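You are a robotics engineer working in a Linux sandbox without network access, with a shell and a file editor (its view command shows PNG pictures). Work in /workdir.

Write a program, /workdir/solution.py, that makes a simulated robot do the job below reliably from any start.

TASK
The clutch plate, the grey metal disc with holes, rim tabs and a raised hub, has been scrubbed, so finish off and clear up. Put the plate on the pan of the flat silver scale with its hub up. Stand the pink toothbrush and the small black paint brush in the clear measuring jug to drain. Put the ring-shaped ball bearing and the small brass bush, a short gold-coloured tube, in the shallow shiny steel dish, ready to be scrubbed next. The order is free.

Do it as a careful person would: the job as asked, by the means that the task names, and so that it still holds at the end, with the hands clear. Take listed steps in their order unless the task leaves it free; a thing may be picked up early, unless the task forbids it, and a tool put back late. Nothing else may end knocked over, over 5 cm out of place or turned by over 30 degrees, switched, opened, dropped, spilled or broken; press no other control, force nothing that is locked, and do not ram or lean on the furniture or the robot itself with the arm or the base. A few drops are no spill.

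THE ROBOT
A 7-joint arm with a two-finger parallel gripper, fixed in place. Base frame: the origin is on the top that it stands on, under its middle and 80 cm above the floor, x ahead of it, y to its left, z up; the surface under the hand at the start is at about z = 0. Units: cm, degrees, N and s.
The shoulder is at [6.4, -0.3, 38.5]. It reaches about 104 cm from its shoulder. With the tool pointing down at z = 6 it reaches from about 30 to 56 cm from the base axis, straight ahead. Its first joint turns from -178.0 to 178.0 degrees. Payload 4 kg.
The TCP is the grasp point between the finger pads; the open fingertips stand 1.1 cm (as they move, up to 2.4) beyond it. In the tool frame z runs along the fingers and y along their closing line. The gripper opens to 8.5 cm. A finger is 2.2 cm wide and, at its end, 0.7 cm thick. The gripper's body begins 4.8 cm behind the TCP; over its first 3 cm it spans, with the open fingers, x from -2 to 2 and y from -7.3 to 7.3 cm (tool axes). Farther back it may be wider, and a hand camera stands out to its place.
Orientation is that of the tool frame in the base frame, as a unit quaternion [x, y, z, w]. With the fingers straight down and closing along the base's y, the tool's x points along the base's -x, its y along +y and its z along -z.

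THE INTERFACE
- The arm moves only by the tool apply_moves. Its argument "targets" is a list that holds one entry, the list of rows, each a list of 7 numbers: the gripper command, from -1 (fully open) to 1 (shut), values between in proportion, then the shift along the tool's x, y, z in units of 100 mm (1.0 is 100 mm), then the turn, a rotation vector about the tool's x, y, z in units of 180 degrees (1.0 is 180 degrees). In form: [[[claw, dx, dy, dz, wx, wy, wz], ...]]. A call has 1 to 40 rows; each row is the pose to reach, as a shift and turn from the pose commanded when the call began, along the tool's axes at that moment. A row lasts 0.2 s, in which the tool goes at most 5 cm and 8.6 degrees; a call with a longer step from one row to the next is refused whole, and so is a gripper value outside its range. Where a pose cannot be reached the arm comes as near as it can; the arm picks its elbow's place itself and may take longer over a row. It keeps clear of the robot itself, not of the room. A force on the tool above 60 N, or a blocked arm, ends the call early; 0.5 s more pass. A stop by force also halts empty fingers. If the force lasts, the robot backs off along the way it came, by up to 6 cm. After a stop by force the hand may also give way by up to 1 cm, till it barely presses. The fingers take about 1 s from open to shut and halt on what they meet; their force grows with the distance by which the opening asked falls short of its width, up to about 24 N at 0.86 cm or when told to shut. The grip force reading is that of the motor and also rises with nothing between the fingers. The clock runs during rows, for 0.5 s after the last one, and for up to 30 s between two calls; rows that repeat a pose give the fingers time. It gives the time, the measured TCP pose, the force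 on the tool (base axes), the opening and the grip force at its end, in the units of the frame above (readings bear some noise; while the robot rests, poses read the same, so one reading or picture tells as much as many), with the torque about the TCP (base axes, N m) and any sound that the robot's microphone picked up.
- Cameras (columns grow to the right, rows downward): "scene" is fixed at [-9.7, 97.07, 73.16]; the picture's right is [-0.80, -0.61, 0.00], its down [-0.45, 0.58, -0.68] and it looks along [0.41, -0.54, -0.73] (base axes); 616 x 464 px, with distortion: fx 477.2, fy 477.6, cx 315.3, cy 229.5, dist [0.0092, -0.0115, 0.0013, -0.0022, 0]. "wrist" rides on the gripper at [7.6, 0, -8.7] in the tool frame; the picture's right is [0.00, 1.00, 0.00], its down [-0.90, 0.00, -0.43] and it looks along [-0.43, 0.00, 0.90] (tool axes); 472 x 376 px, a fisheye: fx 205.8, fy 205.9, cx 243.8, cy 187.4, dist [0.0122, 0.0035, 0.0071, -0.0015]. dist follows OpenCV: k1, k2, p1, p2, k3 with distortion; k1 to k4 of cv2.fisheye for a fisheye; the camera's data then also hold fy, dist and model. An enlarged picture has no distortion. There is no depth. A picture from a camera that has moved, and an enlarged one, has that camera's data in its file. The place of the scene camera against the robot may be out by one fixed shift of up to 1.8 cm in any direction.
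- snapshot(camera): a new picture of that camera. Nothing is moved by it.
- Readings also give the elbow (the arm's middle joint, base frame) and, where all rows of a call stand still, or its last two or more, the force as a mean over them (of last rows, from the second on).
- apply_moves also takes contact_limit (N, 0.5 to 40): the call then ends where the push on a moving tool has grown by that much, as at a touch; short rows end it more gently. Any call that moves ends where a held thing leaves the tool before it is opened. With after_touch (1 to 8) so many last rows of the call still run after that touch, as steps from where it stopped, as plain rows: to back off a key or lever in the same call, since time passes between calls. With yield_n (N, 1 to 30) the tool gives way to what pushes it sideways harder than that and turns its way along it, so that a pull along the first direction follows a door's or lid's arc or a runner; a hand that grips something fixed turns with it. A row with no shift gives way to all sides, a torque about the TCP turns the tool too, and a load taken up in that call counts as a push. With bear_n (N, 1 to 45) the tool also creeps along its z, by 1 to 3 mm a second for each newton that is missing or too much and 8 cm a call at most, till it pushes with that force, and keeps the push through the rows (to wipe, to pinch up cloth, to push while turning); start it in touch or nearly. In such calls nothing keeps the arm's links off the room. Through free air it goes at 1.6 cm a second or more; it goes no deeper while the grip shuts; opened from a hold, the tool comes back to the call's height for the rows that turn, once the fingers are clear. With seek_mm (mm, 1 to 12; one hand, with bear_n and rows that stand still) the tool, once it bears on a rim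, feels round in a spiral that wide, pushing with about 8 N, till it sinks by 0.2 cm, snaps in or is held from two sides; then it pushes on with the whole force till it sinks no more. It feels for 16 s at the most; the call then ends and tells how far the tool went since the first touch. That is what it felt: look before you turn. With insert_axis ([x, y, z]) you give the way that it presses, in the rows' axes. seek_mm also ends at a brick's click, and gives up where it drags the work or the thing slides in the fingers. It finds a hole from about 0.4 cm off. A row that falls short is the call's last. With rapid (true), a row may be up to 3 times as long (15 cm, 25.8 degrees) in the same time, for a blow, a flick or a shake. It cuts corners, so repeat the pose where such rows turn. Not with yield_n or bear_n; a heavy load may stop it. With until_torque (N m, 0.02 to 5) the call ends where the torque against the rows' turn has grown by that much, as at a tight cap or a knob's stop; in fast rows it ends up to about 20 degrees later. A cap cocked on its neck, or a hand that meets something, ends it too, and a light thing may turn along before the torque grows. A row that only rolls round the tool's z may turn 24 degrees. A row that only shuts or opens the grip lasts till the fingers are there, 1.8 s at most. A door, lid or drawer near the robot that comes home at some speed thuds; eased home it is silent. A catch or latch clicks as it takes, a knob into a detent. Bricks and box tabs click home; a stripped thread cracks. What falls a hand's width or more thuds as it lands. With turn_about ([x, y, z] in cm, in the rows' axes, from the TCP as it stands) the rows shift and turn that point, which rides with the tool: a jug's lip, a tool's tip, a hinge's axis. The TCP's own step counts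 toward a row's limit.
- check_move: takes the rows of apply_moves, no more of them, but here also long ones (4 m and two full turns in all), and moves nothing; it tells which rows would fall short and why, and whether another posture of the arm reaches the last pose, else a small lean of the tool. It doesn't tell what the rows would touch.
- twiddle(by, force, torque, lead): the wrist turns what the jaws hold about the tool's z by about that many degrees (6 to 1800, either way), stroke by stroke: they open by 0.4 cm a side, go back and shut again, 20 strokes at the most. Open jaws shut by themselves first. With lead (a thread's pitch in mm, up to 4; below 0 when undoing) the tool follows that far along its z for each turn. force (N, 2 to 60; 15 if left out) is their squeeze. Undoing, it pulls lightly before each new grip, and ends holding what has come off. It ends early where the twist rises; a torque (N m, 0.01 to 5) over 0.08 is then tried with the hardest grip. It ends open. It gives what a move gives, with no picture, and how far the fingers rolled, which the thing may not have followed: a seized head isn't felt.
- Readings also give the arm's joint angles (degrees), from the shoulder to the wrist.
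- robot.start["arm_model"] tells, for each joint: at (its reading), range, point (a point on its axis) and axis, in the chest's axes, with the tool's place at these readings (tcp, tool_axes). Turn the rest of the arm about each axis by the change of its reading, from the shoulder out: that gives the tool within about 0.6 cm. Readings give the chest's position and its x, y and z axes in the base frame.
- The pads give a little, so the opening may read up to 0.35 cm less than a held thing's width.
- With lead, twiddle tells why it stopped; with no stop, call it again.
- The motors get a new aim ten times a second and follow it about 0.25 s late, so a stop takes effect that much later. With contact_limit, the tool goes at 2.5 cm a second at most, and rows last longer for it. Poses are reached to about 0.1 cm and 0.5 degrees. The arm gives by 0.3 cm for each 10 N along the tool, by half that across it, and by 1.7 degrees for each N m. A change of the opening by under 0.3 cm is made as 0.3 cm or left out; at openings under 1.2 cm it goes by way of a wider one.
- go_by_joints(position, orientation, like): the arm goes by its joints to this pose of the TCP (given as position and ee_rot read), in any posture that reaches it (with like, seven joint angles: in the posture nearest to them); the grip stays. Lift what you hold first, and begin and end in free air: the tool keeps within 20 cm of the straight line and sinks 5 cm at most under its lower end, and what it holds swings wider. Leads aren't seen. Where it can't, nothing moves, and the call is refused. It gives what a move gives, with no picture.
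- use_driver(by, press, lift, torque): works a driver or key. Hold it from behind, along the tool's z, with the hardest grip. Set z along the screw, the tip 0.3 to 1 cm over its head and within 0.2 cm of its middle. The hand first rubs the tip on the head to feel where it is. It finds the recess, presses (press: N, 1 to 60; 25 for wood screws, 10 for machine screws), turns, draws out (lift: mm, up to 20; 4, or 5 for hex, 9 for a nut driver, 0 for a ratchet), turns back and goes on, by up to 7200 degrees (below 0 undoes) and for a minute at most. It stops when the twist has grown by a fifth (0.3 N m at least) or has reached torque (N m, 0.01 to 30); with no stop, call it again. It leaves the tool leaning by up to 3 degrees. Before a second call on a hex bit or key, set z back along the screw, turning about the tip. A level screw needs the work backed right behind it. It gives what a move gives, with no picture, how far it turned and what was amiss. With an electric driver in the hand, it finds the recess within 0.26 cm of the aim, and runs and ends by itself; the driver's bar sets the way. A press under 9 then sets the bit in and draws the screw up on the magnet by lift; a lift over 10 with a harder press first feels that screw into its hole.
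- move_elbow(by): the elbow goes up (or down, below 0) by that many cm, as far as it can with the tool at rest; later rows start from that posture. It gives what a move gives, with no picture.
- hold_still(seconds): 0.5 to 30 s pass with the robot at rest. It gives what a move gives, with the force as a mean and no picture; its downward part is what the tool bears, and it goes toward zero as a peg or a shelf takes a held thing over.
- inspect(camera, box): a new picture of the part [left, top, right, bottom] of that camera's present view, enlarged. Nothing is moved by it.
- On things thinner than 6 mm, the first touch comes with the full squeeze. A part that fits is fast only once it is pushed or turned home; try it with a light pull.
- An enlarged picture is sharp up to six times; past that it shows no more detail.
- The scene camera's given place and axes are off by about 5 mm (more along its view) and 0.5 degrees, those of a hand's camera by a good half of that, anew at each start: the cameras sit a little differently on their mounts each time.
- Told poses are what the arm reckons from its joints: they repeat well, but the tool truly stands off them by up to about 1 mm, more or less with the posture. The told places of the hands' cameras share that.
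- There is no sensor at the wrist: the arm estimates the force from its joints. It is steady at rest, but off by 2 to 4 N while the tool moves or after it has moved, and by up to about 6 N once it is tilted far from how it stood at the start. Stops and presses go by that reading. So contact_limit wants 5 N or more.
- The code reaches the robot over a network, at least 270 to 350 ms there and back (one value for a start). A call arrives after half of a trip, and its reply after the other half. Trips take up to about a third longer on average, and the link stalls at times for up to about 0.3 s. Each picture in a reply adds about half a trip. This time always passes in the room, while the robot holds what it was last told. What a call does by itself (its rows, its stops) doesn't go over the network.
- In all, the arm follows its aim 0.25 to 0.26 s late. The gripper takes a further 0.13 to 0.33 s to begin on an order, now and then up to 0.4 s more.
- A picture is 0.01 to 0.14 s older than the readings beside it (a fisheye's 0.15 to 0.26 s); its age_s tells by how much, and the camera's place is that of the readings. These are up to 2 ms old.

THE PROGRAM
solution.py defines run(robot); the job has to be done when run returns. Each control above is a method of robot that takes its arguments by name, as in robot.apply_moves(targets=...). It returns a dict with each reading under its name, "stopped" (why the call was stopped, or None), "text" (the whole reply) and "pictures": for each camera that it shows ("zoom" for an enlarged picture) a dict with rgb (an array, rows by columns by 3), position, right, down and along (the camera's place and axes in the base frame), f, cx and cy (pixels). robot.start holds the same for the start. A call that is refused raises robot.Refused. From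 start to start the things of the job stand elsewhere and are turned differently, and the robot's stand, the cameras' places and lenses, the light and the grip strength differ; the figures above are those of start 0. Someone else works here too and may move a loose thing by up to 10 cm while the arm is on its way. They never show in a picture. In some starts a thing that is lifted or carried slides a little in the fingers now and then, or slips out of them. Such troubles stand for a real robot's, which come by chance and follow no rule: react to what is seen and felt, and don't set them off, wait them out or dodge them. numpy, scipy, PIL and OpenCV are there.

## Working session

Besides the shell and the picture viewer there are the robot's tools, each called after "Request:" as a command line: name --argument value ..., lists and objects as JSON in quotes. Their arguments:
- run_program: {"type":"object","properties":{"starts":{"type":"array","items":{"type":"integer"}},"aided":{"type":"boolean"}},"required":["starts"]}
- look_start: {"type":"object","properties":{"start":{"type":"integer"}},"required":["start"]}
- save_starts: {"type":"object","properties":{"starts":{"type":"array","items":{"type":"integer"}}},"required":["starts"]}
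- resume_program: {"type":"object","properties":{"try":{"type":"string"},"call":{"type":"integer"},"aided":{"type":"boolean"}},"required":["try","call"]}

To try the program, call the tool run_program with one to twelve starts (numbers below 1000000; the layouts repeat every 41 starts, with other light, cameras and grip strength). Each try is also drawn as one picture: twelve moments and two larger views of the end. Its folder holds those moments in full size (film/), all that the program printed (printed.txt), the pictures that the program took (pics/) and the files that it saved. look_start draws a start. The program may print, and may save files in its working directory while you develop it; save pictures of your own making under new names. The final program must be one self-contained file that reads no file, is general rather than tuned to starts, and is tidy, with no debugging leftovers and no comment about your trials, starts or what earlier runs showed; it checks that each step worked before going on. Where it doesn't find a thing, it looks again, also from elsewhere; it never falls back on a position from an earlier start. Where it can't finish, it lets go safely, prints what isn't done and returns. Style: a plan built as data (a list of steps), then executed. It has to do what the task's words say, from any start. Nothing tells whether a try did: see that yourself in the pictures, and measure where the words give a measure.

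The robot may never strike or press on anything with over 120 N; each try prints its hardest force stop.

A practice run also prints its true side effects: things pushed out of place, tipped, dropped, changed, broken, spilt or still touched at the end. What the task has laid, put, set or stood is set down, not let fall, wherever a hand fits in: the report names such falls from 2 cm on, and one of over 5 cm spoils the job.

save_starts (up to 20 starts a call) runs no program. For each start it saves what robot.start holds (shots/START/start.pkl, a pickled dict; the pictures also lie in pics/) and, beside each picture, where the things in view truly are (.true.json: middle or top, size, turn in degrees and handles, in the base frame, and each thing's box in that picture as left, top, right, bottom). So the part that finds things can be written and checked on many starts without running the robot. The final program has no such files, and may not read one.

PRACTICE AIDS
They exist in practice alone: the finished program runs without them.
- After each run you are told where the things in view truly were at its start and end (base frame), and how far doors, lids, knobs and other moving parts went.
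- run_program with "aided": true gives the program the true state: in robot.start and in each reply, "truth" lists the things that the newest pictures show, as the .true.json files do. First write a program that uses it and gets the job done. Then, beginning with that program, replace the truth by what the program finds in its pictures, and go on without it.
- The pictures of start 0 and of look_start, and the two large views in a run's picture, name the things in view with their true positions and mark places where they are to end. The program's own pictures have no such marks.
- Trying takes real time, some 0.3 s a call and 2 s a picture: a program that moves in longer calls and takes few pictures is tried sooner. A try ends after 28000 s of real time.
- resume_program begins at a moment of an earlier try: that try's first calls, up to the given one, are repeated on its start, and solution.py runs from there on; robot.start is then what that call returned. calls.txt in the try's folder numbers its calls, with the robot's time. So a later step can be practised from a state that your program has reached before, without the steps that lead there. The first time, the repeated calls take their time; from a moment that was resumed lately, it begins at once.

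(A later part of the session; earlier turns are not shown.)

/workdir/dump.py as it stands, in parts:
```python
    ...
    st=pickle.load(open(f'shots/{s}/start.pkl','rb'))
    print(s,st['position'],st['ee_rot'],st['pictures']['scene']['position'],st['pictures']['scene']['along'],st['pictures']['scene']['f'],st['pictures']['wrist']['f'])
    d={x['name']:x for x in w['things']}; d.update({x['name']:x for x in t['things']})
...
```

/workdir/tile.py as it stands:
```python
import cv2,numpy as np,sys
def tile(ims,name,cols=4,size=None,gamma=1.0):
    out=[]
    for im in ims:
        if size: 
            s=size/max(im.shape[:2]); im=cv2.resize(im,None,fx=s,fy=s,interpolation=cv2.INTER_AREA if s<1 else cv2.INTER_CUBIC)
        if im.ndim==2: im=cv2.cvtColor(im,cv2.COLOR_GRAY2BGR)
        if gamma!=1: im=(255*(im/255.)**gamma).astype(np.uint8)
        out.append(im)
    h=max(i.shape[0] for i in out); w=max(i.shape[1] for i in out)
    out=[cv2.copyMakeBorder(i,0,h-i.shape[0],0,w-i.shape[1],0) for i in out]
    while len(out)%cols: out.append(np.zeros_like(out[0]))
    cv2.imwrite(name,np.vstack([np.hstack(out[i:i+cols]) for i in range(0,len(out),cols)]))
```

View /workdir/my/a.png

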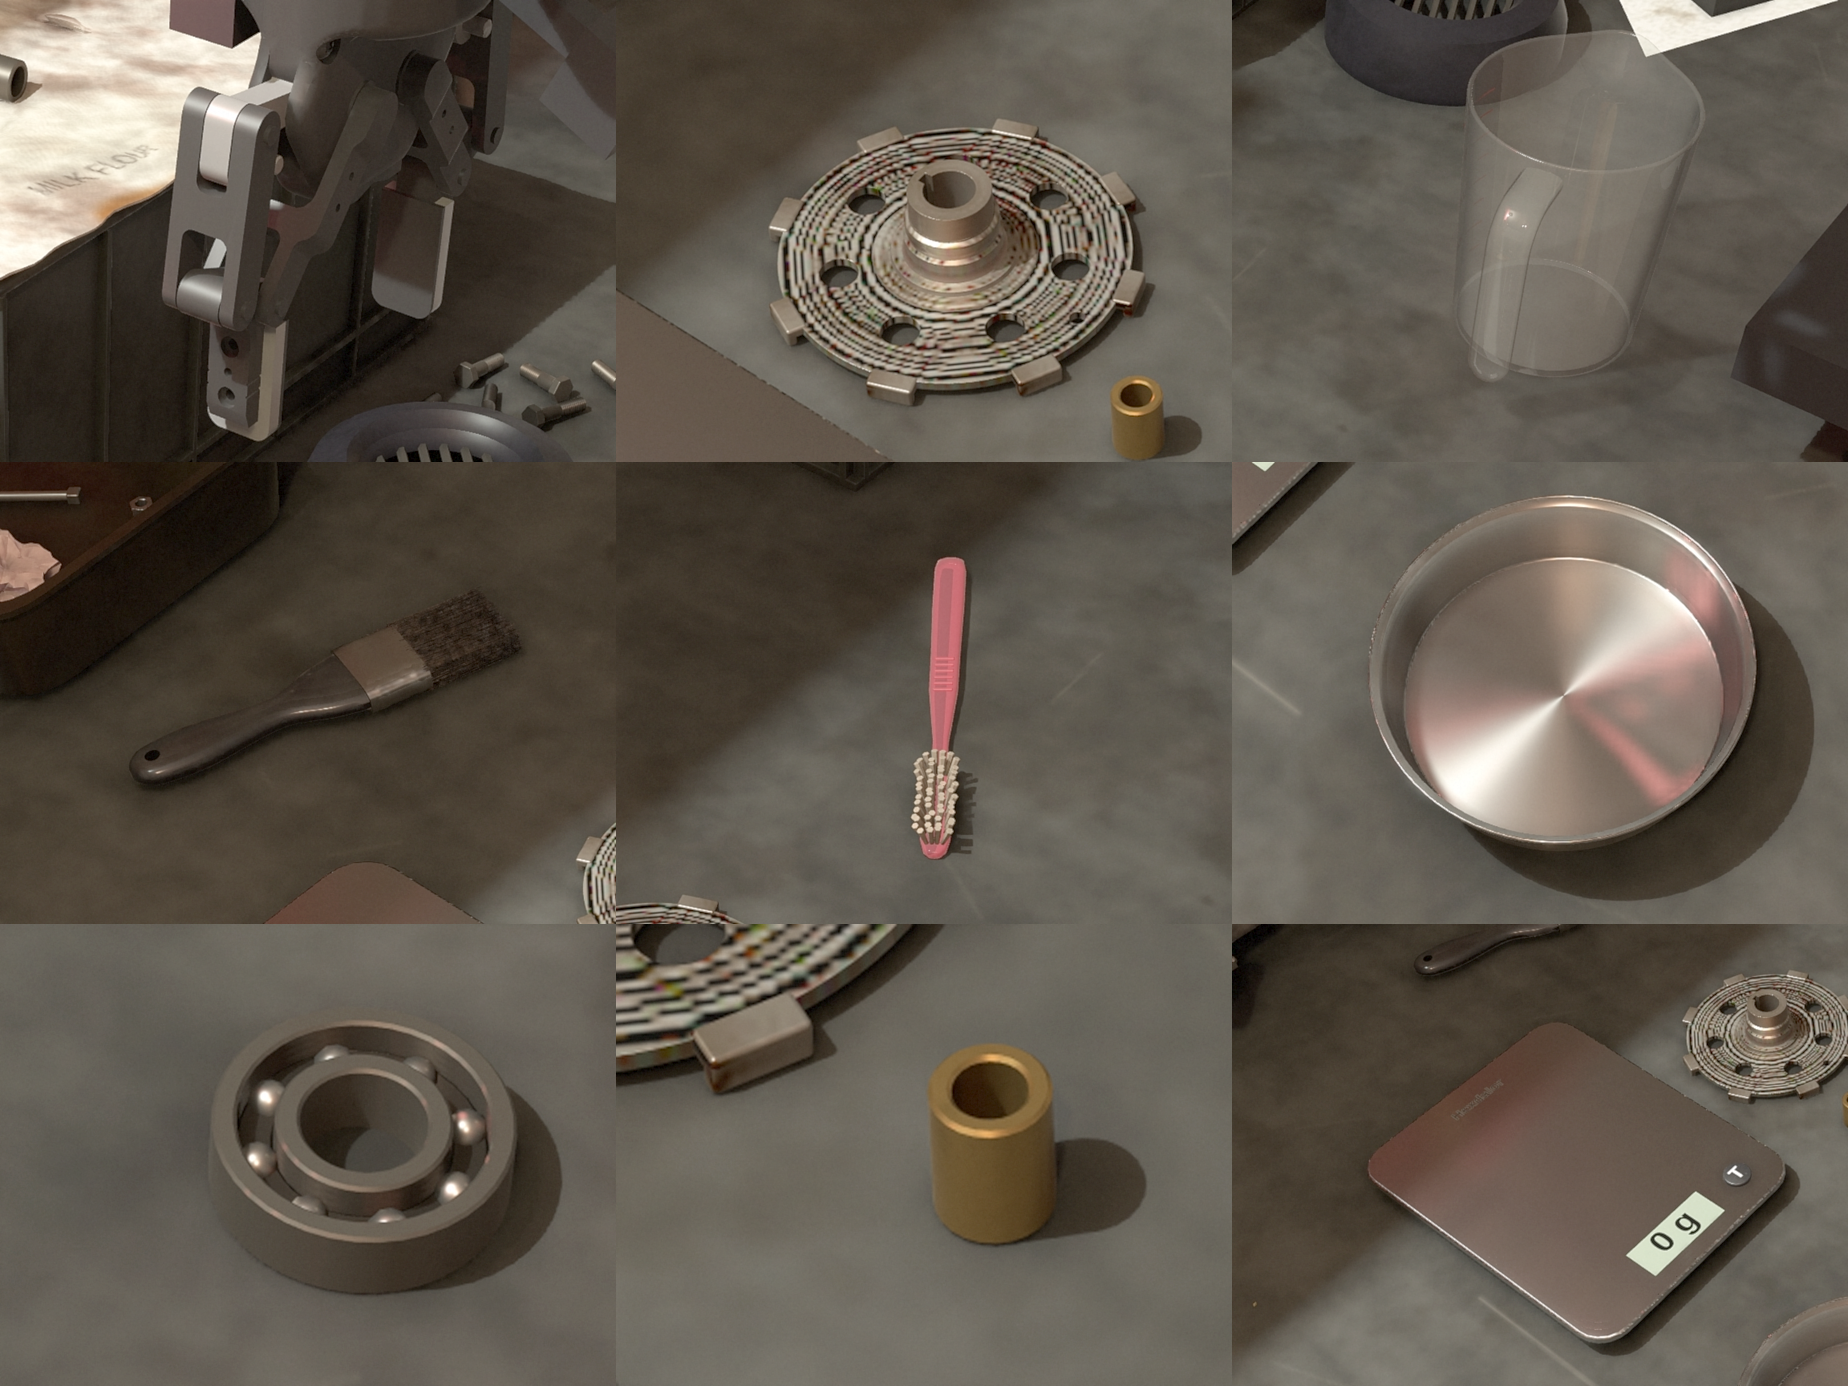

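View /workdir/my/b.png

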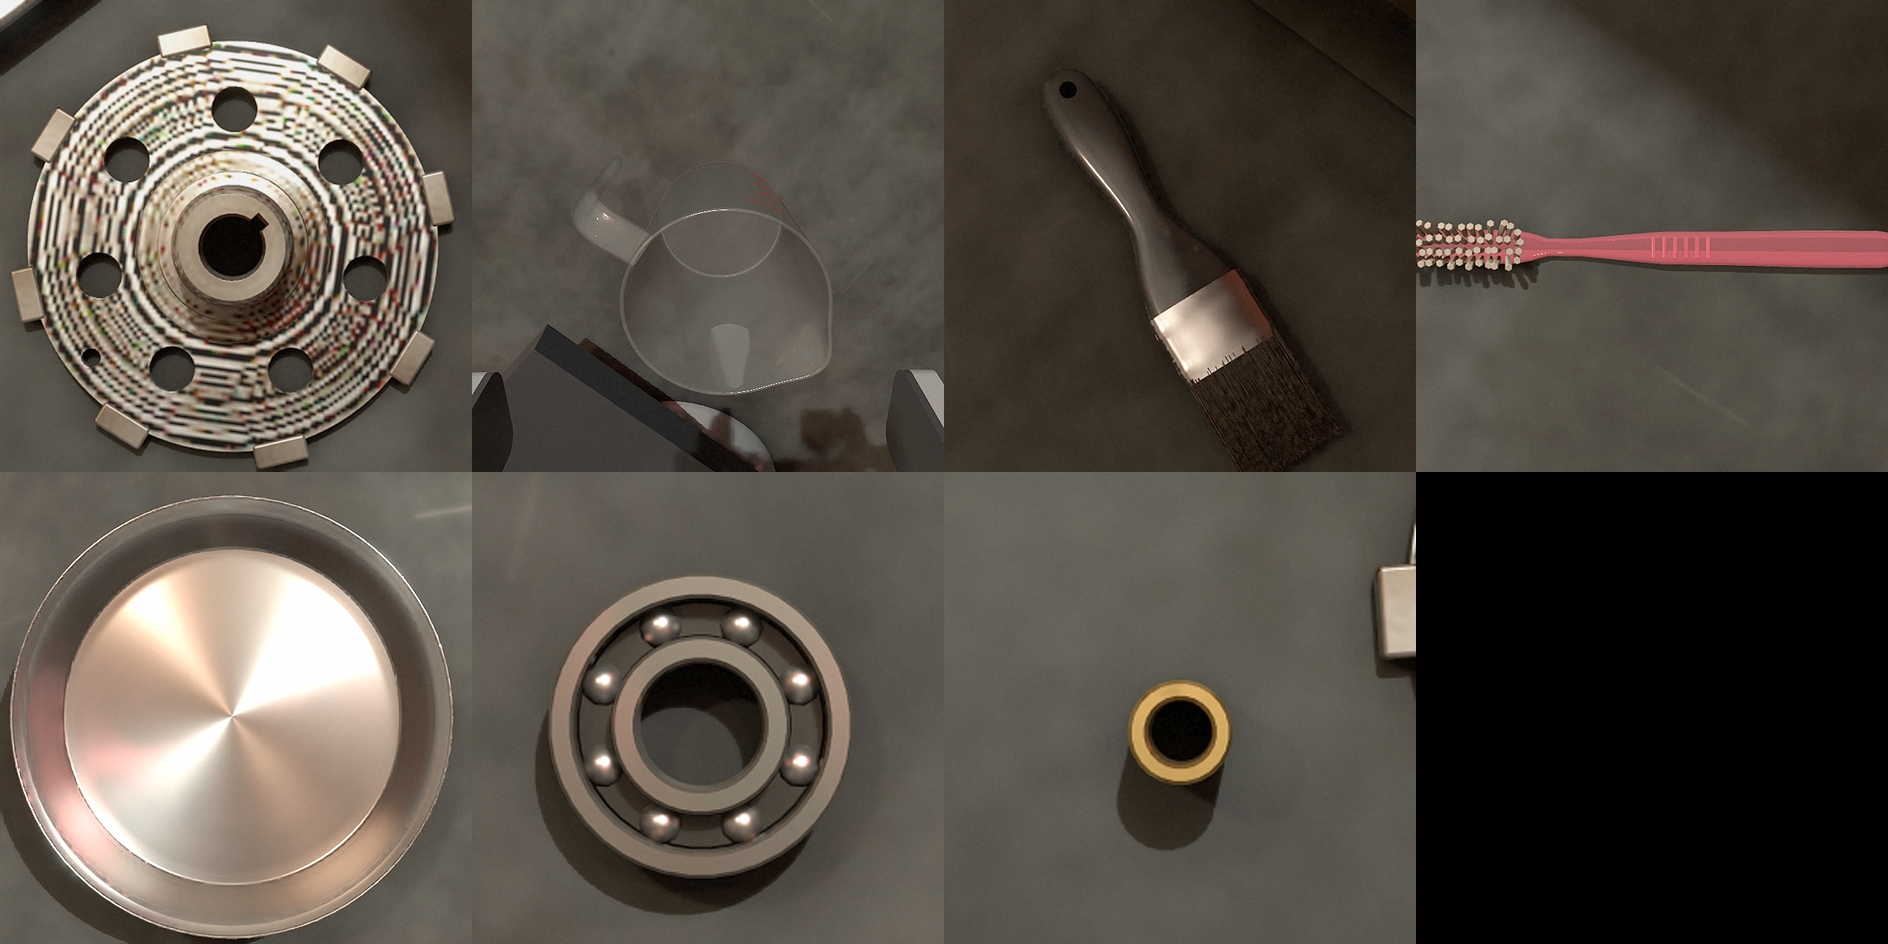

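View /workdir/my/c.png

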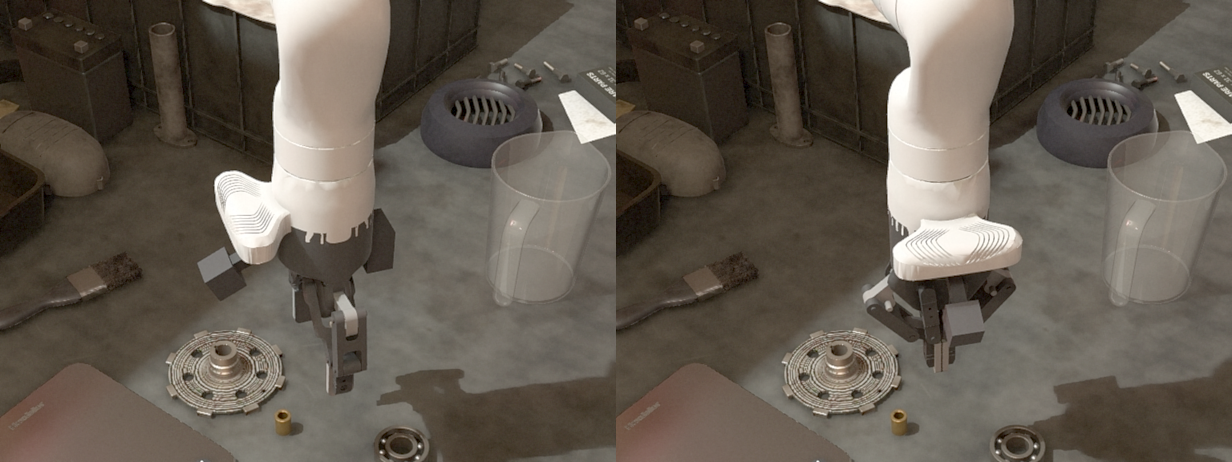

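```bash
cd /workdir; cat > geo.py <<'E'
import pickle,numpy as np,cv2
from tile import tile
def proj(c,P):
    P=np.asarray(P,float)-c['position']
    x,y,z=P@c['right'],P@c['down'],P@c['along']
    return np.stack([c['cx']+c['f']*x/z,c['cy']+c['f']*y/z],-1)
def plane(c,o,u,v,W,H,res,grid=1,gamma=.6):
    a=np.arange(-W/2,W/2,res); b=np.arange(H/2,-H/2,-res)
    P=np.array(o)+a[None,:,None]*np.array(u)+b[:,None,None]*np.array(v)
    m=proj(c,P).astype(np.float32)
    im=cv2.remap(c['rgb'][:,:,::-1],m[...,0],m[...,1],cv2.INTER_CUBIC)
    im=(255*(im/255.)**gamma).astype(np.uint8); o2=im.copy()
    for t in np.arange(-np.floor(W/2),W/2,grid):
        x=int(round((t+W/2)/res)); cv2.line(o2,(x,0),(x,im.shape[0]),(0,255,255) if t else (0,0,255),1); cv2.putText(im,f'{t:.0f}',(x+2,12),0,.4,(255,255,255))
    for t in np.arange(-np.floor(H/2),H/2,grid):
        y=int(round((H/2-t)/res)); cv2.line(o2,(0,y),(im.shape[1],y),(0,255,255) if t else (0,0,255),1); cv2.putText(im,f'{t:.0f}',(2,y-2),0,.4,(255,255,255))
    return cv2.addWeighted(im,.75,o2,.25,0)
E
cat > solution.py <<'E'
import numpy as np, pickle, time, cv2
from scipy.spatial.transform import Rotation as Rot, Slerp
def proj(c,P):
    P=np.asarray(P,float)-c['position']
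    x,y,z=P@c['right'],P@c['down'],P@c['along']
    if c.get('model')=='fisheye':
        r=np.hypot(x,y); th=np.arctan2(r,z); k=c['dist']
        td=th*(1+k[0]*th**2+k[1]*th**4+k[2]*th**6+k[3]*th**8); s=td/np.maximum(r,1e-9)
        return np.array([c['cx']+c['f']*x*s,c['cy']+c['fy']*y*s]).T
    return np.array([c['cx']+c['f']*x/z,c['cy']+c['f']*y/z]).T
def ori(yaw,tilt):
    a,t=np.radians(yaw),np.radians(tilt)
    d=np.array([np.cos(a),np.sin(a),0]); Z=np.array([0,0,1.])
    z=-np.cos(t)*Z+np.sin(t)*d; x=np.cos(t)*d+np.sin(t)*Z
    return np.column_stack([x,np.cross(z,x),z])
def run(robot):
    st={'r':robot.start}
    truth={t['name']:t for t in robot.start['truth']}
    log=[]
    def move(p,R,g=-1,**kw):
        r=st['r']; p0=np.array(r['position']); R0=Rot.from_quat(r['ee_rot']).as_matrix()
        dp=R0.T@(np.array(p)-p0); w=Rot.from_matrix(R0.T@R).as_rotvec(degrees=True)
        n=max(1,int(np.ceil(max(np.linalg.norm(dp)/4,np.linalg.norm(w)/8))))
        rows=[[g,*(dp*(i+1)/n/10),*(w*(i+1)/n/180)] for i in range(n)]
        rows=[[float(v) for v in r] for r in rows]; rows+=[rows[-1]]*4
        r=robot.apply_moves(targets=[rows],**kw); st['r']=r
        print(np.round(p,2),r['position'],r['stopped'],r['joint angles'],g,r['finger_gap'],r['force'])
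        return r
    def zoom(cam,P,half,tag):
        s=robot.snapshot(camera=cam); c=s['pictures'][cam]
        u,v=proj(c,P)
        z=robot.inspect(camera=cam,box=[int(u-half),int(v-half),int(u+half),int(v+half)])
        log.append((tag,c,z['pictures']['zoom'],z['position'],z['ee_rot'],z['finger_gap']))
    # the hand, face on to the scene camera
    sc=robot.start['pictures']['scene']; p=np.array([20,52,24.]); view=p-sc['position']; view/=np.linalg.norm(view)
    side=np.cross(view,[0,0,1]); side/=np.linalg.norm(side); zz=np.cross(view,side); zz*=-np.sign(zz[2])
    Ra=np.column_stack([np.cross(view,zz),view,zz]); 
    if Ra[0,0]<0: Ra=Ra@np.diag([-1,-1,1])
    Rb=Ra@Rot.from_euler('z',-90,degrees=True).as_matrix()
    move(p,Ra); zoom('scene',p-zz*9,100,'side')
    move(p,Rb); zoom('scene',p-zz*9,100,'front')
    move(p,Rb,g=0); zoom('scene',p-zz*9,100,'front')
    move(p,Rb,g=0.6); zoom('scene',p-zz*9,100,'front')
    move([30,40,30],ori(56,0))
    for n,h,dist in [('toothbrush',75,32),('oil brush',70,34)]:
        P=np.array(truth[n]['centre']); a=np.arctan2(P[1],P[0]-6); d=np.array([np.cos(a),np.sin(a),0])
        R=ori(np.degrees(a),25.5); cam=P+[0,0,dist]
        move(cam-R@[7.6,0,-8.7],R); zoom('wrist',P,h,n)
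    P=np.array(truth['parts scale pan']['top']); R=ori(60,25.5); move(P+[-2,0,38]-R@[7.6,0,-8.7],R); zoom('wrist',P-[2,0,0],80,'scale')
    # low views from the side
    move([30,40,30],ori(56,0))
    P=np.array(truth['clutch plate']['centre']); R=ori(25,80); move([34,38,20],ori(40,45)); 
    R=ori(50,70); cam=P-R@np.array([-0.43,0,0.9])*26; move(cam-R@[7.6,0,-8.7]+[0,0,4],R); zoom('wrist',P,50,'plate')
    move([34,38,25],ori(40,20))
    P=np.array(truth['measuring jug']['centre']); R=ori(40,10); move([33,24,42],R); zoom('wrist',P,70,'jug')
    pickle.dump(log,open('explore1.pkl','wb'))
E
```

```text
(no output)
```

Request:
run_program --starts '[0]' --aided true

```text
start 0: the program crashed; ended at 7 s after 3 calls; force stops 0; side effects: none; picture: runs/005_start0/film.png
truly, at the start (base frame, cm): clutch plate middle [41.8, 48.1, 1.7], turned 5.0 degrees; parts scale pan top [44.8, 65.0, 1.8], turned -90.0 degrees; toothbrush middle [44.1, 26.9, 0.7], turned 125.0 degrees; measuring jug middle [24.6, 17.2, 7.3], turned 99.0 degrees; oil brush middle [63.3, 50.1, 0.7], turned -107.0 degrees; ball bearing middle [21.6, 46.1, 0.8], turned 139.0 degrees; bolt dish middle [16.6, 68.3, 2.1], turned -81.0 degrees; brass bush middle [32.4, 50.4, 1.1], turned -110.0 degrees; parts scale tare button middle [34.4, 59.5, 1.9], slid to -0.0 (shut 0.0, open 0.2)
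truly, at the end (base frame, cm): clutch plate middle [41.8, 48.1, 1.7], turned 5.0 degrees; parts scale pan top [44.8, 65.0, 1.8], turned -90.0 degrees; toothbrush middle [44.1, 26.9, 0.7], turned 125.0 degrees; measuring jug middle [24.6, 17.2, 7.3], turned 99.0 degrees; oil brush middle [63.3, 50.1, 0.7], turned -107.0 degrees; ball bearing middle [21.6, 46.1, 0.8], turned 139.0 degrees; bolt dish middle [16.6, 68.3, 2.1], turned -81.0 degrees; brass bush middle [32.4, 50.4, 1.1], turned -110.0 degrees; parts scale tare button middle [34.4, 59.5, 1.9], slid to -0.0 (shut 0.0, open 0.2); parts scale middle [43.0, 65.0, 0.9], turned -90.0 degrees
truly, parts that move: parts scale tare button slides from 0 (shut) to 2 (open) mm: -0 at the start, -0 to -0 on the way, -0 at the end
[20. 52. 24.] [20.01, 52.07, 24.03] None [54.9, 36.0, 2.0, 108.5, -70.0, 43.7, 37.0] -1 8.51 [-0.5, -3.2, 1.1]
Traceback (most recent call last):
  File "solution.py", line 40, in run
    move(p,Ra); zoom('scene',p-zz*9,100,'side')
                ~~~~^^^^^^^^^^^^^^^^^^^^^^^^^^^
  File "solution.py", line 33, in zoom
    log.append((tag,c,z['pictures']['zoom'],z['position'],z['ee_rot'],z['finger_gap']))
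                                            ~^^^^^^^^^^^^
KeyError: 'position'
```

```bash
cd /workdir; sed -i "s/z\['position'\],z\['ee_rot'\],z\['finger_gap'\]/st['r']['position'],st['r']['ee_rot'],st['r']['finger_gap']/" solution.py
```

```text
(no output)
```

Request:
run_program --starts '[0]' --aided true

```text
start 0: the program ran to its end; ended at 52 s after 31 calls; force stops 0; side effects: none; picture: runs/006_start0/film.png
truly, at the start (base frame, cm): clutch plate middle [41.8, 48.1, 1.7], turned 5.0 degrees; parts scale pan top [44.8, 65.0, 1.8], turned -90.0 degrees; toothbrush middle [44.1, 26.9, 0.7], turned 125.0 degrees; measuring jug middle [24.6, 17.2, 7.3], turned 99.0 degrees; oil brush middle [63.3, 50.1, 0.7], turned -107.0 degrees; ball bearing middle [21.6, 46.1, 0.8], turned 139.0 degrees; bolt dish middle [16.6, 68.3, 2.1], turned -81.0 degrees; brass bush middle [32.4, 50.4, 1.1], turned -110.0 degrees; parts scale tare button middle [34.4, 59.5, 1.9], slid to -0.0 (shut 0.0, open 0.2)
truly, at the end (base frame, cm): clutch plate middle [41.8, 48.1, 1.7], turned 5.0 degrees; parts scale pan top [44.8, 65.0, 1.8], turned -90.0 degrees; toothbrush middle [44.1, 26.9, 0.7], turned 125.0 degrees; measuring jug middle [24.6, 17.2, 7.3], turned 99.0 degrees; oil brush middle [63.3, 50.1, 0.7], turned -107.0 degrees; ball bearing middle [21.6, 46.1, 0.8], turned 139.0 degrees; bolt dish middle [16.6, 68.3, 2.1], turned -81.0 degrees; brass bush middle [32.4, 50.4, 1.1], turned -110.0 degrees
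truly, parts that move: parts scale tare button slides from 0 (shut) to 2 (open) mm: -0 at the start, -0 to -0 on the way, -0 at the end
[20. 52. 24.] [20.02, 52.07, 24.01] None [54.6, 36.0, 1.5, 108.5, -69.9, 43.3, 36.8] -1 8.51 [-0.5, -2.5, 0.5]
[20. 52. 24.] [19.96, 51.95, 23.96] None [45.6, 36.8, -11.5, 108.5, -63.5, 36.6, 122.6] -1 8.51 [1.4, -1.4, 0.2]
[20. 52. 24.] [20.08, 52.02, 24.07] None [45.7, 36.8, -11.3, 108.2, -63.2, 36.8, 122.2] 0 4.28 [-0.9, -1.5, -0.3]
[20. 52. 24.] [19.99, 51.95, 23.97] None [45.6, 36.8, -11.5, 108.4, -63.5, 36.6, 122.5] 0.6 1.68 [-1.9, -1.2, -0.2]
[30 40 30] [29.93, 40.04, 30.01] None [90.9, 32.8, 50.2, 93.2, -27.0, 66.6, 21.9] -1 8.51 [0.1, -0.5, 0.7]
[41.56 25.1  21.58] [41.59, 25.07, 21.58] None [45.8, 22.2, 13.7, 131.2, -74.0, 5.6, 73.6] -1 8.51 [0.6, 0.8, 1.6]
[60.96 48.05 23.58] [60.86, 48.07, 23.5] None [60.7, 53.9, 42.1, 69.5, -48.6, 46.5, 29.8] -1 8.51 [-0.1, -1.0, 0.2]
[41.24 62.3  28.68] [41.26, 62.27, 28.71] None [80.4, 48.1, 41.4, 70.1, -42.8, 49.0, 26.3] -1 8.51 [1.5, 0.3, -0.1]
[30 40 30] [29.99, 40.03, 30.05] None [90.3, 32.9, 49.3, 92.6, -26.3, 67.1, 21.0] -1 8.51 [0.8, -0.2, 1.4]
[34 38 20] [33.97, 38.0, 20.05] None [50.3, 36.3, -19.0, 140.4, -36.8, -46.7, 16.7] -1 8.51 [-1.0, -1.9, -0.8]
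[33.71 38.46 14.09] [34.02, 38.14, 18.48] None [40.1, 51.1, -33.9, 144.9, -32.5, -72.9, 20.2] -1 8.51 [-1.3, 0.1, 0.3]
[34 38 25] [33.92, 38.02, 25.01] None [22.1, 31.2, -49.2, 114.7, -123.5, -37.3, 112.3] -1 8.51 [0.7, -0.6, -1.2]
[33 24 42] [33.02, 24.03, 42.04] None [-28.8, 24.0, -96.4, 102.7, -150.1, -72.8, 146.8] -1 8.51 [-1.0, -1.4, 0.6]
```

```bash
cd /workdir; cat > m1.py <<'E'
from geo import *
from scipy.spatial.transform import Rotation as Rot
L=pickle.load(open('runs/006_start0/explore1.pkl','rb'))
ims=[]
for tag,c,z,p,q,g in L[:4]:
    R=Rot.from_quat(q).as_matrix(); u=R[:,0] if tag=='side' else R[:,1]
    ims.append(plane(z,np.array(p)-R[:,2]*10,u,-R[:,2],24,28,0.05,2,gamma=.5))
tile(ims,'my/a.png',4)
def ax(d): a=np.radians(d); return [np.cos(a),np.sin(a),0],[-np.sin(a),np.cos(a),0]
a=plane(L[4][2],[44.1,26.9,.7],*ax(125),21,5,.02)
b=plane(L[5][2],[63.3,50.1,.9],*ax(-107),21,7,.02)
c=plane(L[6][2],[43,65,1.8],*ax(0),26,21,.03)
z=L[7][2]; v=np.array([41.8,48.1,0])-z['position']; v[2]=0; v/=np.linalg.norm(v)
d=plane(z,[41.8,48.1,2],[v[1],-v[0],0],[0,0,1],14,8,.02)
print(z['position'])
tile([np.vstack([a,b]),c,d,L[8][2]['rgb'][:,:,::-1]],'my/b.png',2)
E
python3 m1.py
```

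```text
[32.45 36.62 29.79]
```

View /workdir/my/a.png

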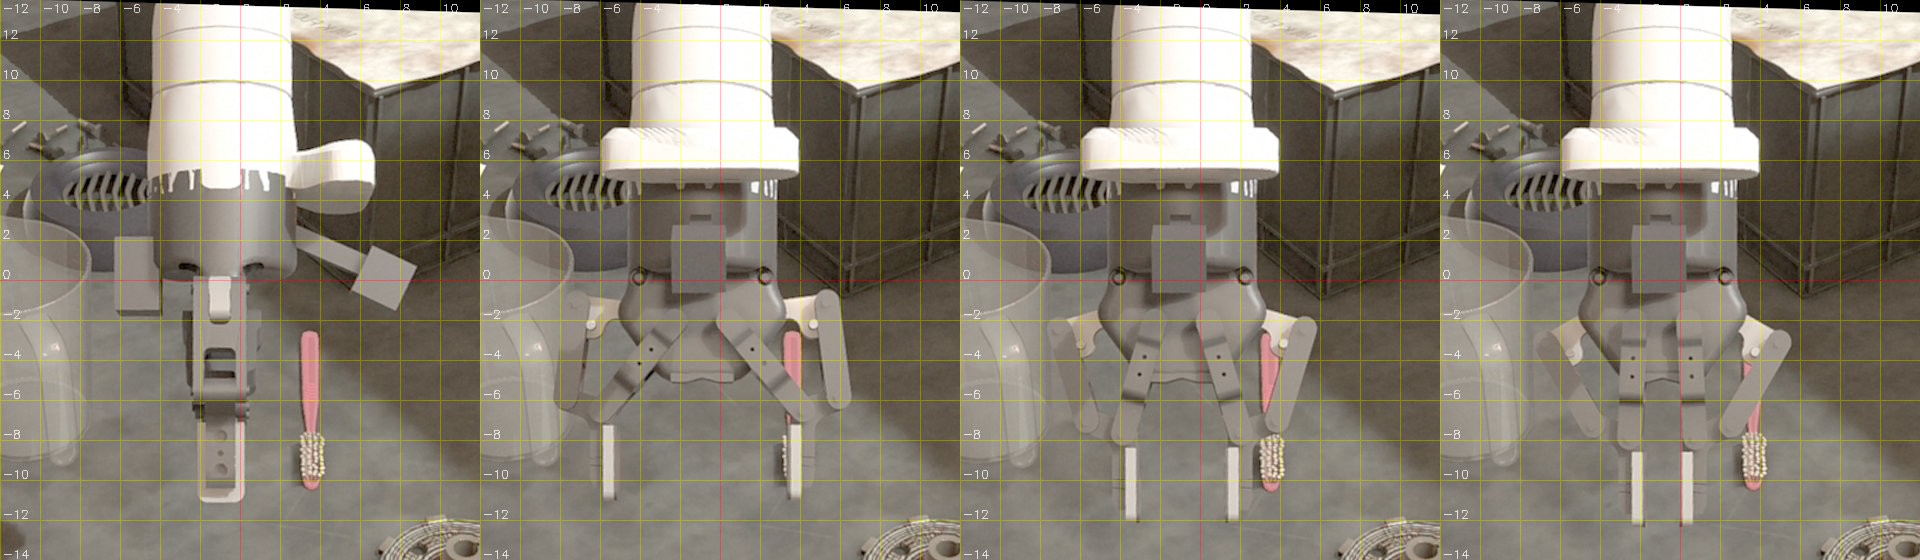

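View /workdir/my/b.png

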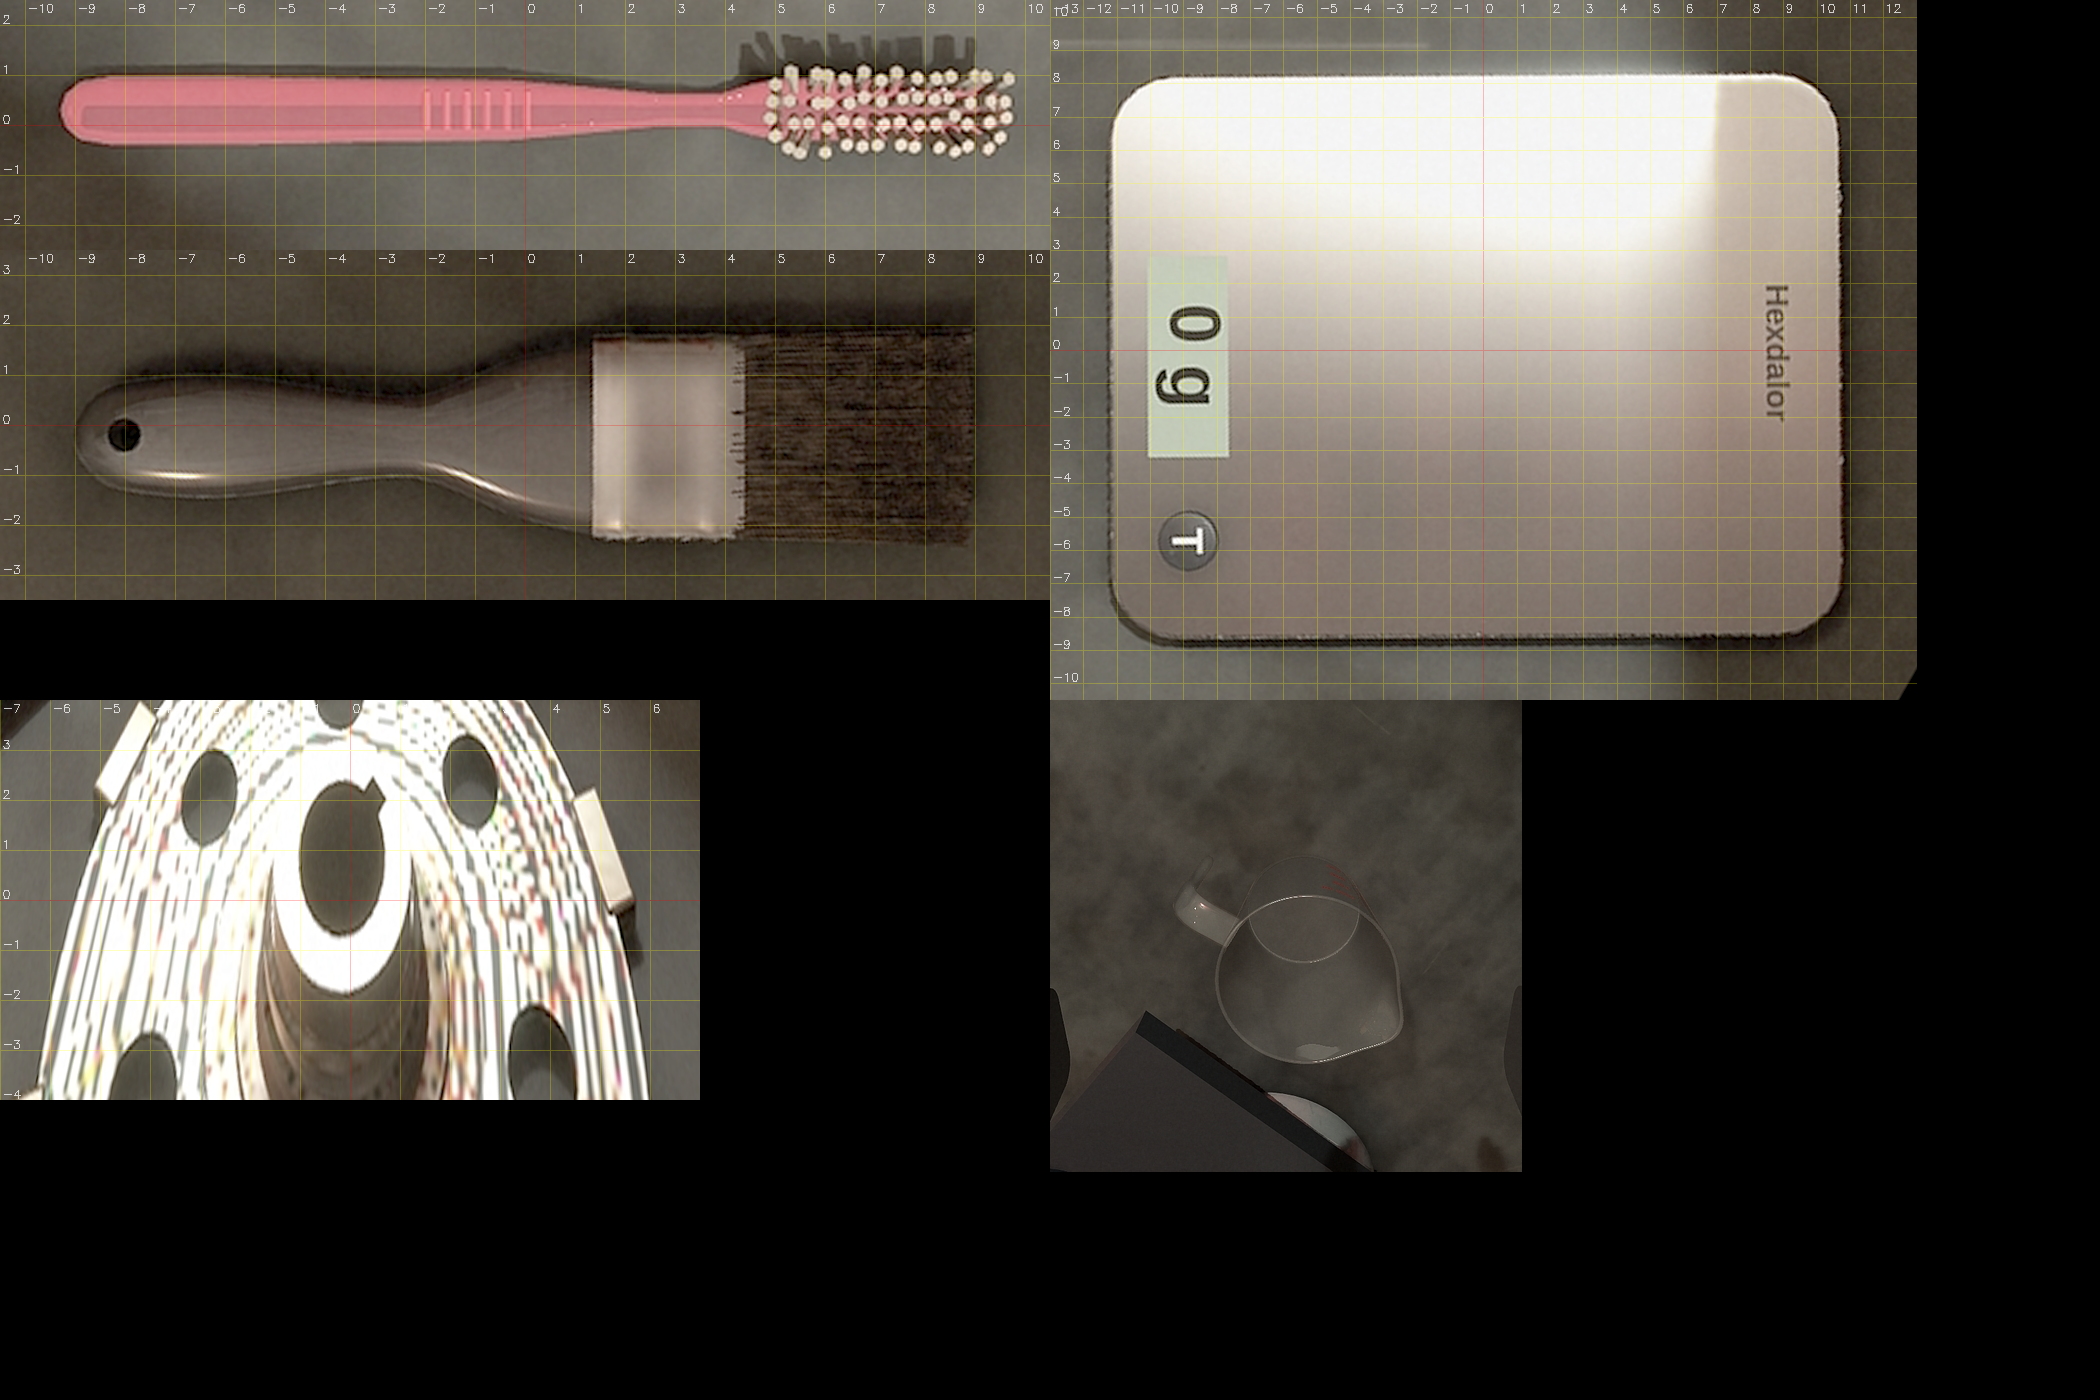

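```bash
cd /workdir; cat > t1.py <<'E'
from lay import *
from scipy.spatial.transform import Rotation as Rot
S=np.array([6,0])
rows=[]
for s in range(60):
    d=truth(s); st=pickle.load(open(f'shots/{s}/start.pkl','rb')); c=st['pictures']['scene']
    aim=(c['position']-c['along']*c['position'][2]/c['along'][2])[:2]
    az=np.degrees(np.arctan2(*(aim-S)[::-1])); r=np.linalg.norm(aim-S)
    a=np.radians(az); R=np.array([[np.cos(a),np.sin(a)],[-np.sin(a),np.cos(a)]])
    P=np.array([R@(np.array(d[n].get('centre',d[n].get('top'))[:2])-S) for n in ['clutch plate','bolt dish','ball bearing','brass bush','measuring jug','oil brush','toothbrush','parts scale pan'] if n in d])
    m=st['arm_model']
    rows.append([s,az,r,*P.min(0),*P.max(0),c['position'][2],c['f'],*m['point'][0],*st['position'],st['joint angles'][0],st['joint angles'][6],st['pictures']['wrist']['f'],*c['rgb'].shape[:2],*st['pictures']['wrist']['rgb'].shape[:2]])
np.set_printoptions(linewidth=220,suppress=True,precision=1)
rows=np.array(rows); print(rows.min(0)); print(rows.max(0))
m=pickle.load(open('shots/0/start.pkl','rb'))['arm_model']
pt=np.array(m['point']); print(np.linalg.norm(pt[3]-pt[1]),np.linalg.norm(pt[5]-pt[3]),np.linalg.norm(np.array(m['tcp'])-pt[5]))
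q=m['at']
R=Rot.from_euler('ZYZ',[q[0],q[1],-q[2]],degrees=True)*Rot.from_euler('YZ',[q[3],-q[4]],degrees=True)*Rot.from_euler('YZ',[q[5],180-q[6]],degrees=True)
print(R.as_matrix().round(3))
E
python3 t1.py
```

```text
[   0.   -70.2   26.    11.8  -52.7   60.9  -10.3   61.9  391.4    6.     0.   -12.8   -6.9  -46.    35.9  -96.9 -153.4  205.8  464.   616.   376.   472. ]
[ 59.   89.7  74.6  33.5  -0.8  89.4  47.4 102.5 623.4   6.    0.  -12.8  54.8  45.9  46.6 121.  151.2 205.8 464.  616.  376.  472. ]
42.08061786618633 31.44143444564831 30.95001453957655
[[-1.  0.  0.]
 [ 0.  1.  0.]
 [-0.  0. -1.]]
```

```bash
cd /workdir; mkdir -p src; cat > src/collect.py <<'E'
import numpy as np, pickle, time, cv2
from scipy.spatial.transform import Rotation as Rot
SH=np.array([6.0,0,38.5]); CAM=np.array([7.6,0,-8.7])
def fish(c,P):
    P=np.asarray(P,float)-c['position']
    x,y,z=P@c['right'],P@c['down'],P@c['along']
    r=np.hypot(x,y); th=np.arctan2(r,z); k=c['dist']
    td=th*(1+k[0]*th**2+k[1]*th**4+k[2]*th**6+k[3]*th**8); s=td/np.maximum(r,1e-9)
    return np.array([c['cx']+c['f']*x*s,c['cy']+c['fy']*y*s]).T
def ori(yaw,tilt):
    a,t=np.radians(yaw),np.radians(tilt)
    d=np.array([np.cos(a),np.sin(a),0]); Z=np.array([0,0,1.])
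    z=-np.cos(t)*Z+np.sin(t)*d; x=np.cos(t)*d+np.sin(t)*Z
    return np.column_stack([x,np.cross(z,x),z])
def joints(p,R):
    w=p-30.95*R[:,2]-SH; d=np.linalg.norm(w); a,b=42.08,31.44
    if not 25<d<73: return None
    j1=np.degrees(np.arctan2(w[1],w[0])); j4=180-np.degrees(np.arccos((a*a+b*b-d*d)/(2*a*b)))
    j2=np.degrees(np.arccos(w[2]/d)-np.arccos((a*a+d*d-b*b)/(2*a*d)))
    M=Rot.from_euler('ZY',[j1,j2+j4],degrees=True).inv()*Rot.from_matrix(R)*Rot.from_euler('Z',180,degrees=True)
    e=M.as_euler('ZYZ',degrees=True)
    if abs(e[0])>90: e=np.array([e[0]-180*np.sign(e[0]),-e[1],e[2]-180*np.sign(e[2])])
    return [j1,j2,0,j4,-e[0],e[1],-e[2]]
def run(robot):
    truth={t['name']:t for t in robot.start['truth']}
    sc=robot.start['pictures']['scene']
    aim=sc['position']-sc['along']*sc['position'][2]/sc['along'][2]-SH
    az0=np.degrees(np.arctan2(aim[1],aim[0]))
    def go(p,R):
        q=joints(p,R)
        r=robot.go_by_joints(position=[float(v) for v in p],orientation=[float(v) for v in Rot.from_matrix(R).as_quat()],like=[float(v) for v in q])
        e=np.abs(np.array(q)-r['joint angles']).max()
        if e>5 or r['stopped']: print('posture',np.round(q),r['joint angles'],r['stopped'])
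        return robot.hold_still(seconds=0.5)
    data={'survey':[],'close':[],'scene':sc}
    def note(z):
        for t in z['truth']: truth[t['name']]=t
        return z['pictures']['zoom']
    order=np.arange(-3,4)*14.
    if robot.start['joint angles'][0]>az0: order=order[::-1]
    for da in order:
        az=np.clip(az0,-68,68)+da; a=np.radians(az); R=ori(az,15)
        cam=np.array([6+45*np.cos(a),45*np.sin(a),58])
        r=go(cam-R@CAM,R)
        tiles=[note(robot.inspect(camera='wrist',box=b)) for b in ([114,8,249,130],[239,8,374,130],[114,120,249,245],[239,120,374,245])]
        data['survey'].append(dict(tiles=tiles,p=r['position'],q=r['ee_rot'],gap=r['finger_gap']))
    names=['measuring jug','toothbrush','oil brush','clutch plate','brass bush','ball bearing','parts scale pan','bolt dish']
    if order[0]<0: names=names[::-1]
    for n in names:
        if n not in truth: print('no',n); continue
        t=truth[n]; P=np.array(t.get('centre',t.get('top'))); v=P[:2]-SH[:2]; rr=np.linalg.norm(v); az=np.degrees(np.arctan2(v[1],v[0]))
        H=46 if 'jug' in n else 40
        rho=np.clip(rr-2,32,76); tilt=max(0,17+np.degrees(np.arctan2(rr-rho,H)))
        R=ori(az,tilt); cam=np.r_[SH[:2]+v/rr*rho,H]
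        r=go(cam-R@CAM,R)
        c=robot.snapshot(camera='wrist')['pictures']['wrist']
        half={'brass bush':7,'ball bearing':8,'clutch plate':11,'bolt dish':12,'parts scale pan':17}.get(n,14)
        ring=np.array([[P[0]+half*np.cos(b),P[1]+half*np.sin(b),P[2]] for b in np.arange(0,6.28,.4)])
        uv=fish(c,ring); box=[int(max(0,uv[:,0].min())),int(max(0,uv[:,1].min())),int(min(471,uv[:,0].max())),int(min(375,uv[:,1].max()))]
        data['close'].append(dict(name=n,tiles=[note(robot.inspect(camera='wrist',box=box))],p=r['position'],q=r['ee_rot'],gap=r['finger_gap'],truth=truth[n],box=box))
    data['truth']=truth
    pickle.dump(data,open('data.pkl','wb'))
E
cp src/collect.py solution.py; df -h /workdir | tail -1
```

```text
/dev/vda        252G  1.6G   80G   2% /
```

Request:
run_program --starts '[2]' --aided true

```text
start 2: the program ran to its end; ended at 86 s after 74 calls; force stops 0; side effects: none; picture: runs/007_start2/film.png
truly, at the start (base frame, cm): clutch plate middle [72.3, 15.5, 1.7], turned -55.0 degrees; parts scale pan top [88.2, 24.9, 1.8], turned -135.0 degrees; toothbrush middle [60.8, -1.5, 0.7], turned 80.0 degrees; measuring jug middle [36.8, 1.4, 7.3], turned 48.0 degrees; oil brush middle [74.5, -12.4, 0.7], turned -175.0 degrees; ball bearing middle [56.5, 16.1, 0.8], turned -143.0 degrees; bolt dish middle [73.8, 45.7, 2.1], turned -170.0 degrees; brass bush middle [47.3, -1.3, 1.1], turned 137.0 degrees; fan cowl middle [38.2, -24.0, 2.3], turned -105.0 degrees
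truly, at the end (base frame, cm): clutch plate middle [72.3, 15.5, 1.7], turned -55.0 degrees; parts scale pan top [88.2, 24.9, 1.8], turned -135.0 degrees; toothbrush middle [60.8, -1.5, 0.7], turned 80.0 degrees; measuring jug middle [36.8, 1.4, 7.3], turned 48.0 degrees; oil brush middle [74.5, -12.4, 0.7], turned -175.0 degrees; ball bearing middle [56.5, 16.1, 0.8], turned -143.0 degrees; bolt dish middle [73.8, 45.7, 2.1], turned -170.0 degrees; brass bush middle [47.3, -1.3, 1.1], turned 137.0 degrees; fan cowl middle [38.2, -24.0, 2.3], turned -105.0 degrees
truly, parts that move: parts scale tare button slides from 0 (shut) to 2 (open) mm: -0 at the start, -0 to -0 on the way, -0 at the end
posture [21.  1.  0. 95. -0. 69. -0.] [11.9, 1.1, -9.6, 94.5, 0.5, 69.5, -0.2] None
posture [35.  1.  0. 95. -0. 69. -0.] [18.9, 1.2, -16.5, 94.5, 0.3, 69.2, 0.0] None
posture [49.  1.  0. 95. -0. 69. -0.] [26.2, 1.8, -23.6, 93.9, 1.0, 69.7, -0.8] None
posture [63.  1.  0. 95. -0. 69. -0.] [56.0, 1.0, -7.2, 94.5, 0.1, 69.6, -0.1] None
posture [77.  1.  0. 95. -0. 69. -0.] [62.6, 1.3, -15.1, 94.3, 0.7, 69.5, -0.6] None
posture [ -2.   3.   0. 132.  -0.  25.  -0.] [3.4, 2.8, 6.2, 132.2, -2.1, 24.9, 2.7] None
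```

```bash
cd /workdir; cat > t2.py <<'E'
import pickle,numpy as np,cv2
from tile import tile
D=pickle.load(open('runs/007_start2/data.pkl','rb'))
for t in D['survey'][3]['tiles']: print(t['f'],t['cx'],t['cy'],t['rgb'].shape,t['position'],t['along'])
def floor(tiles,lo,hi,res):
    x=np.arange(lo[0],hi[0],res); y=np.arange(lo[1],hi[1],res)
    P=np.stack([*np.meshgrid(x,y),np.zeros((len(y),len(x)))],-1)
    out=np.zeros(P.shape,np.uint8)
    for c in tiles:
        Q=P-c['position']; z=Q@c['along']
        u=(c['cx']+c['f']*(Q@c['right'])/z).astype('f4'); v=(c['cy']+c['f']*(Q@c['down'])/z).astype('f4')
        ok=(u>0)&(v>0)&(u<c['rgb'].shape[1]-1)&(v<c['rgb'].shape[0]-1)
        out[ok]=cv2.remap(c['rgb'],u,v,cv2.INTER_LINEAR)[ok]
    return out[::-1,:,::-1]
tile([floor(D['survey'][i]['tiles'],[10,-55],[120,75],.2) for i in (0,1,3)],'my/a.png',3,gamma=.6)
tile([c['tiles'][0]['rgb'][:,:,::-1] for c in D['close']],'my/b.png',4,size=400,gamma=.7)
E
python3 t2.py; du -sh runs/007_start2
```

```text
419.7 443.0 591.9 (472, 472, 3) [42.73 25.93 57.95] [-0.1468 -0.1013 -0.984 ]
419.0 27.4 591.7 (472, 472, 3) [42.73 25.93 57.95] [-0.1468 -0.1013 -0.984 ]
604.0 456.2 254.1 (472, 472, 3) [42.73 25.93 57.95] [-0.1468 -0.1013 -0.984 ]
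603.1 14.4 254.2 (472, 472, 3) [42.73 25.93 57.95] [-0.1468 -0.1013 -0.984 ]
41M	runs/007_start2
```

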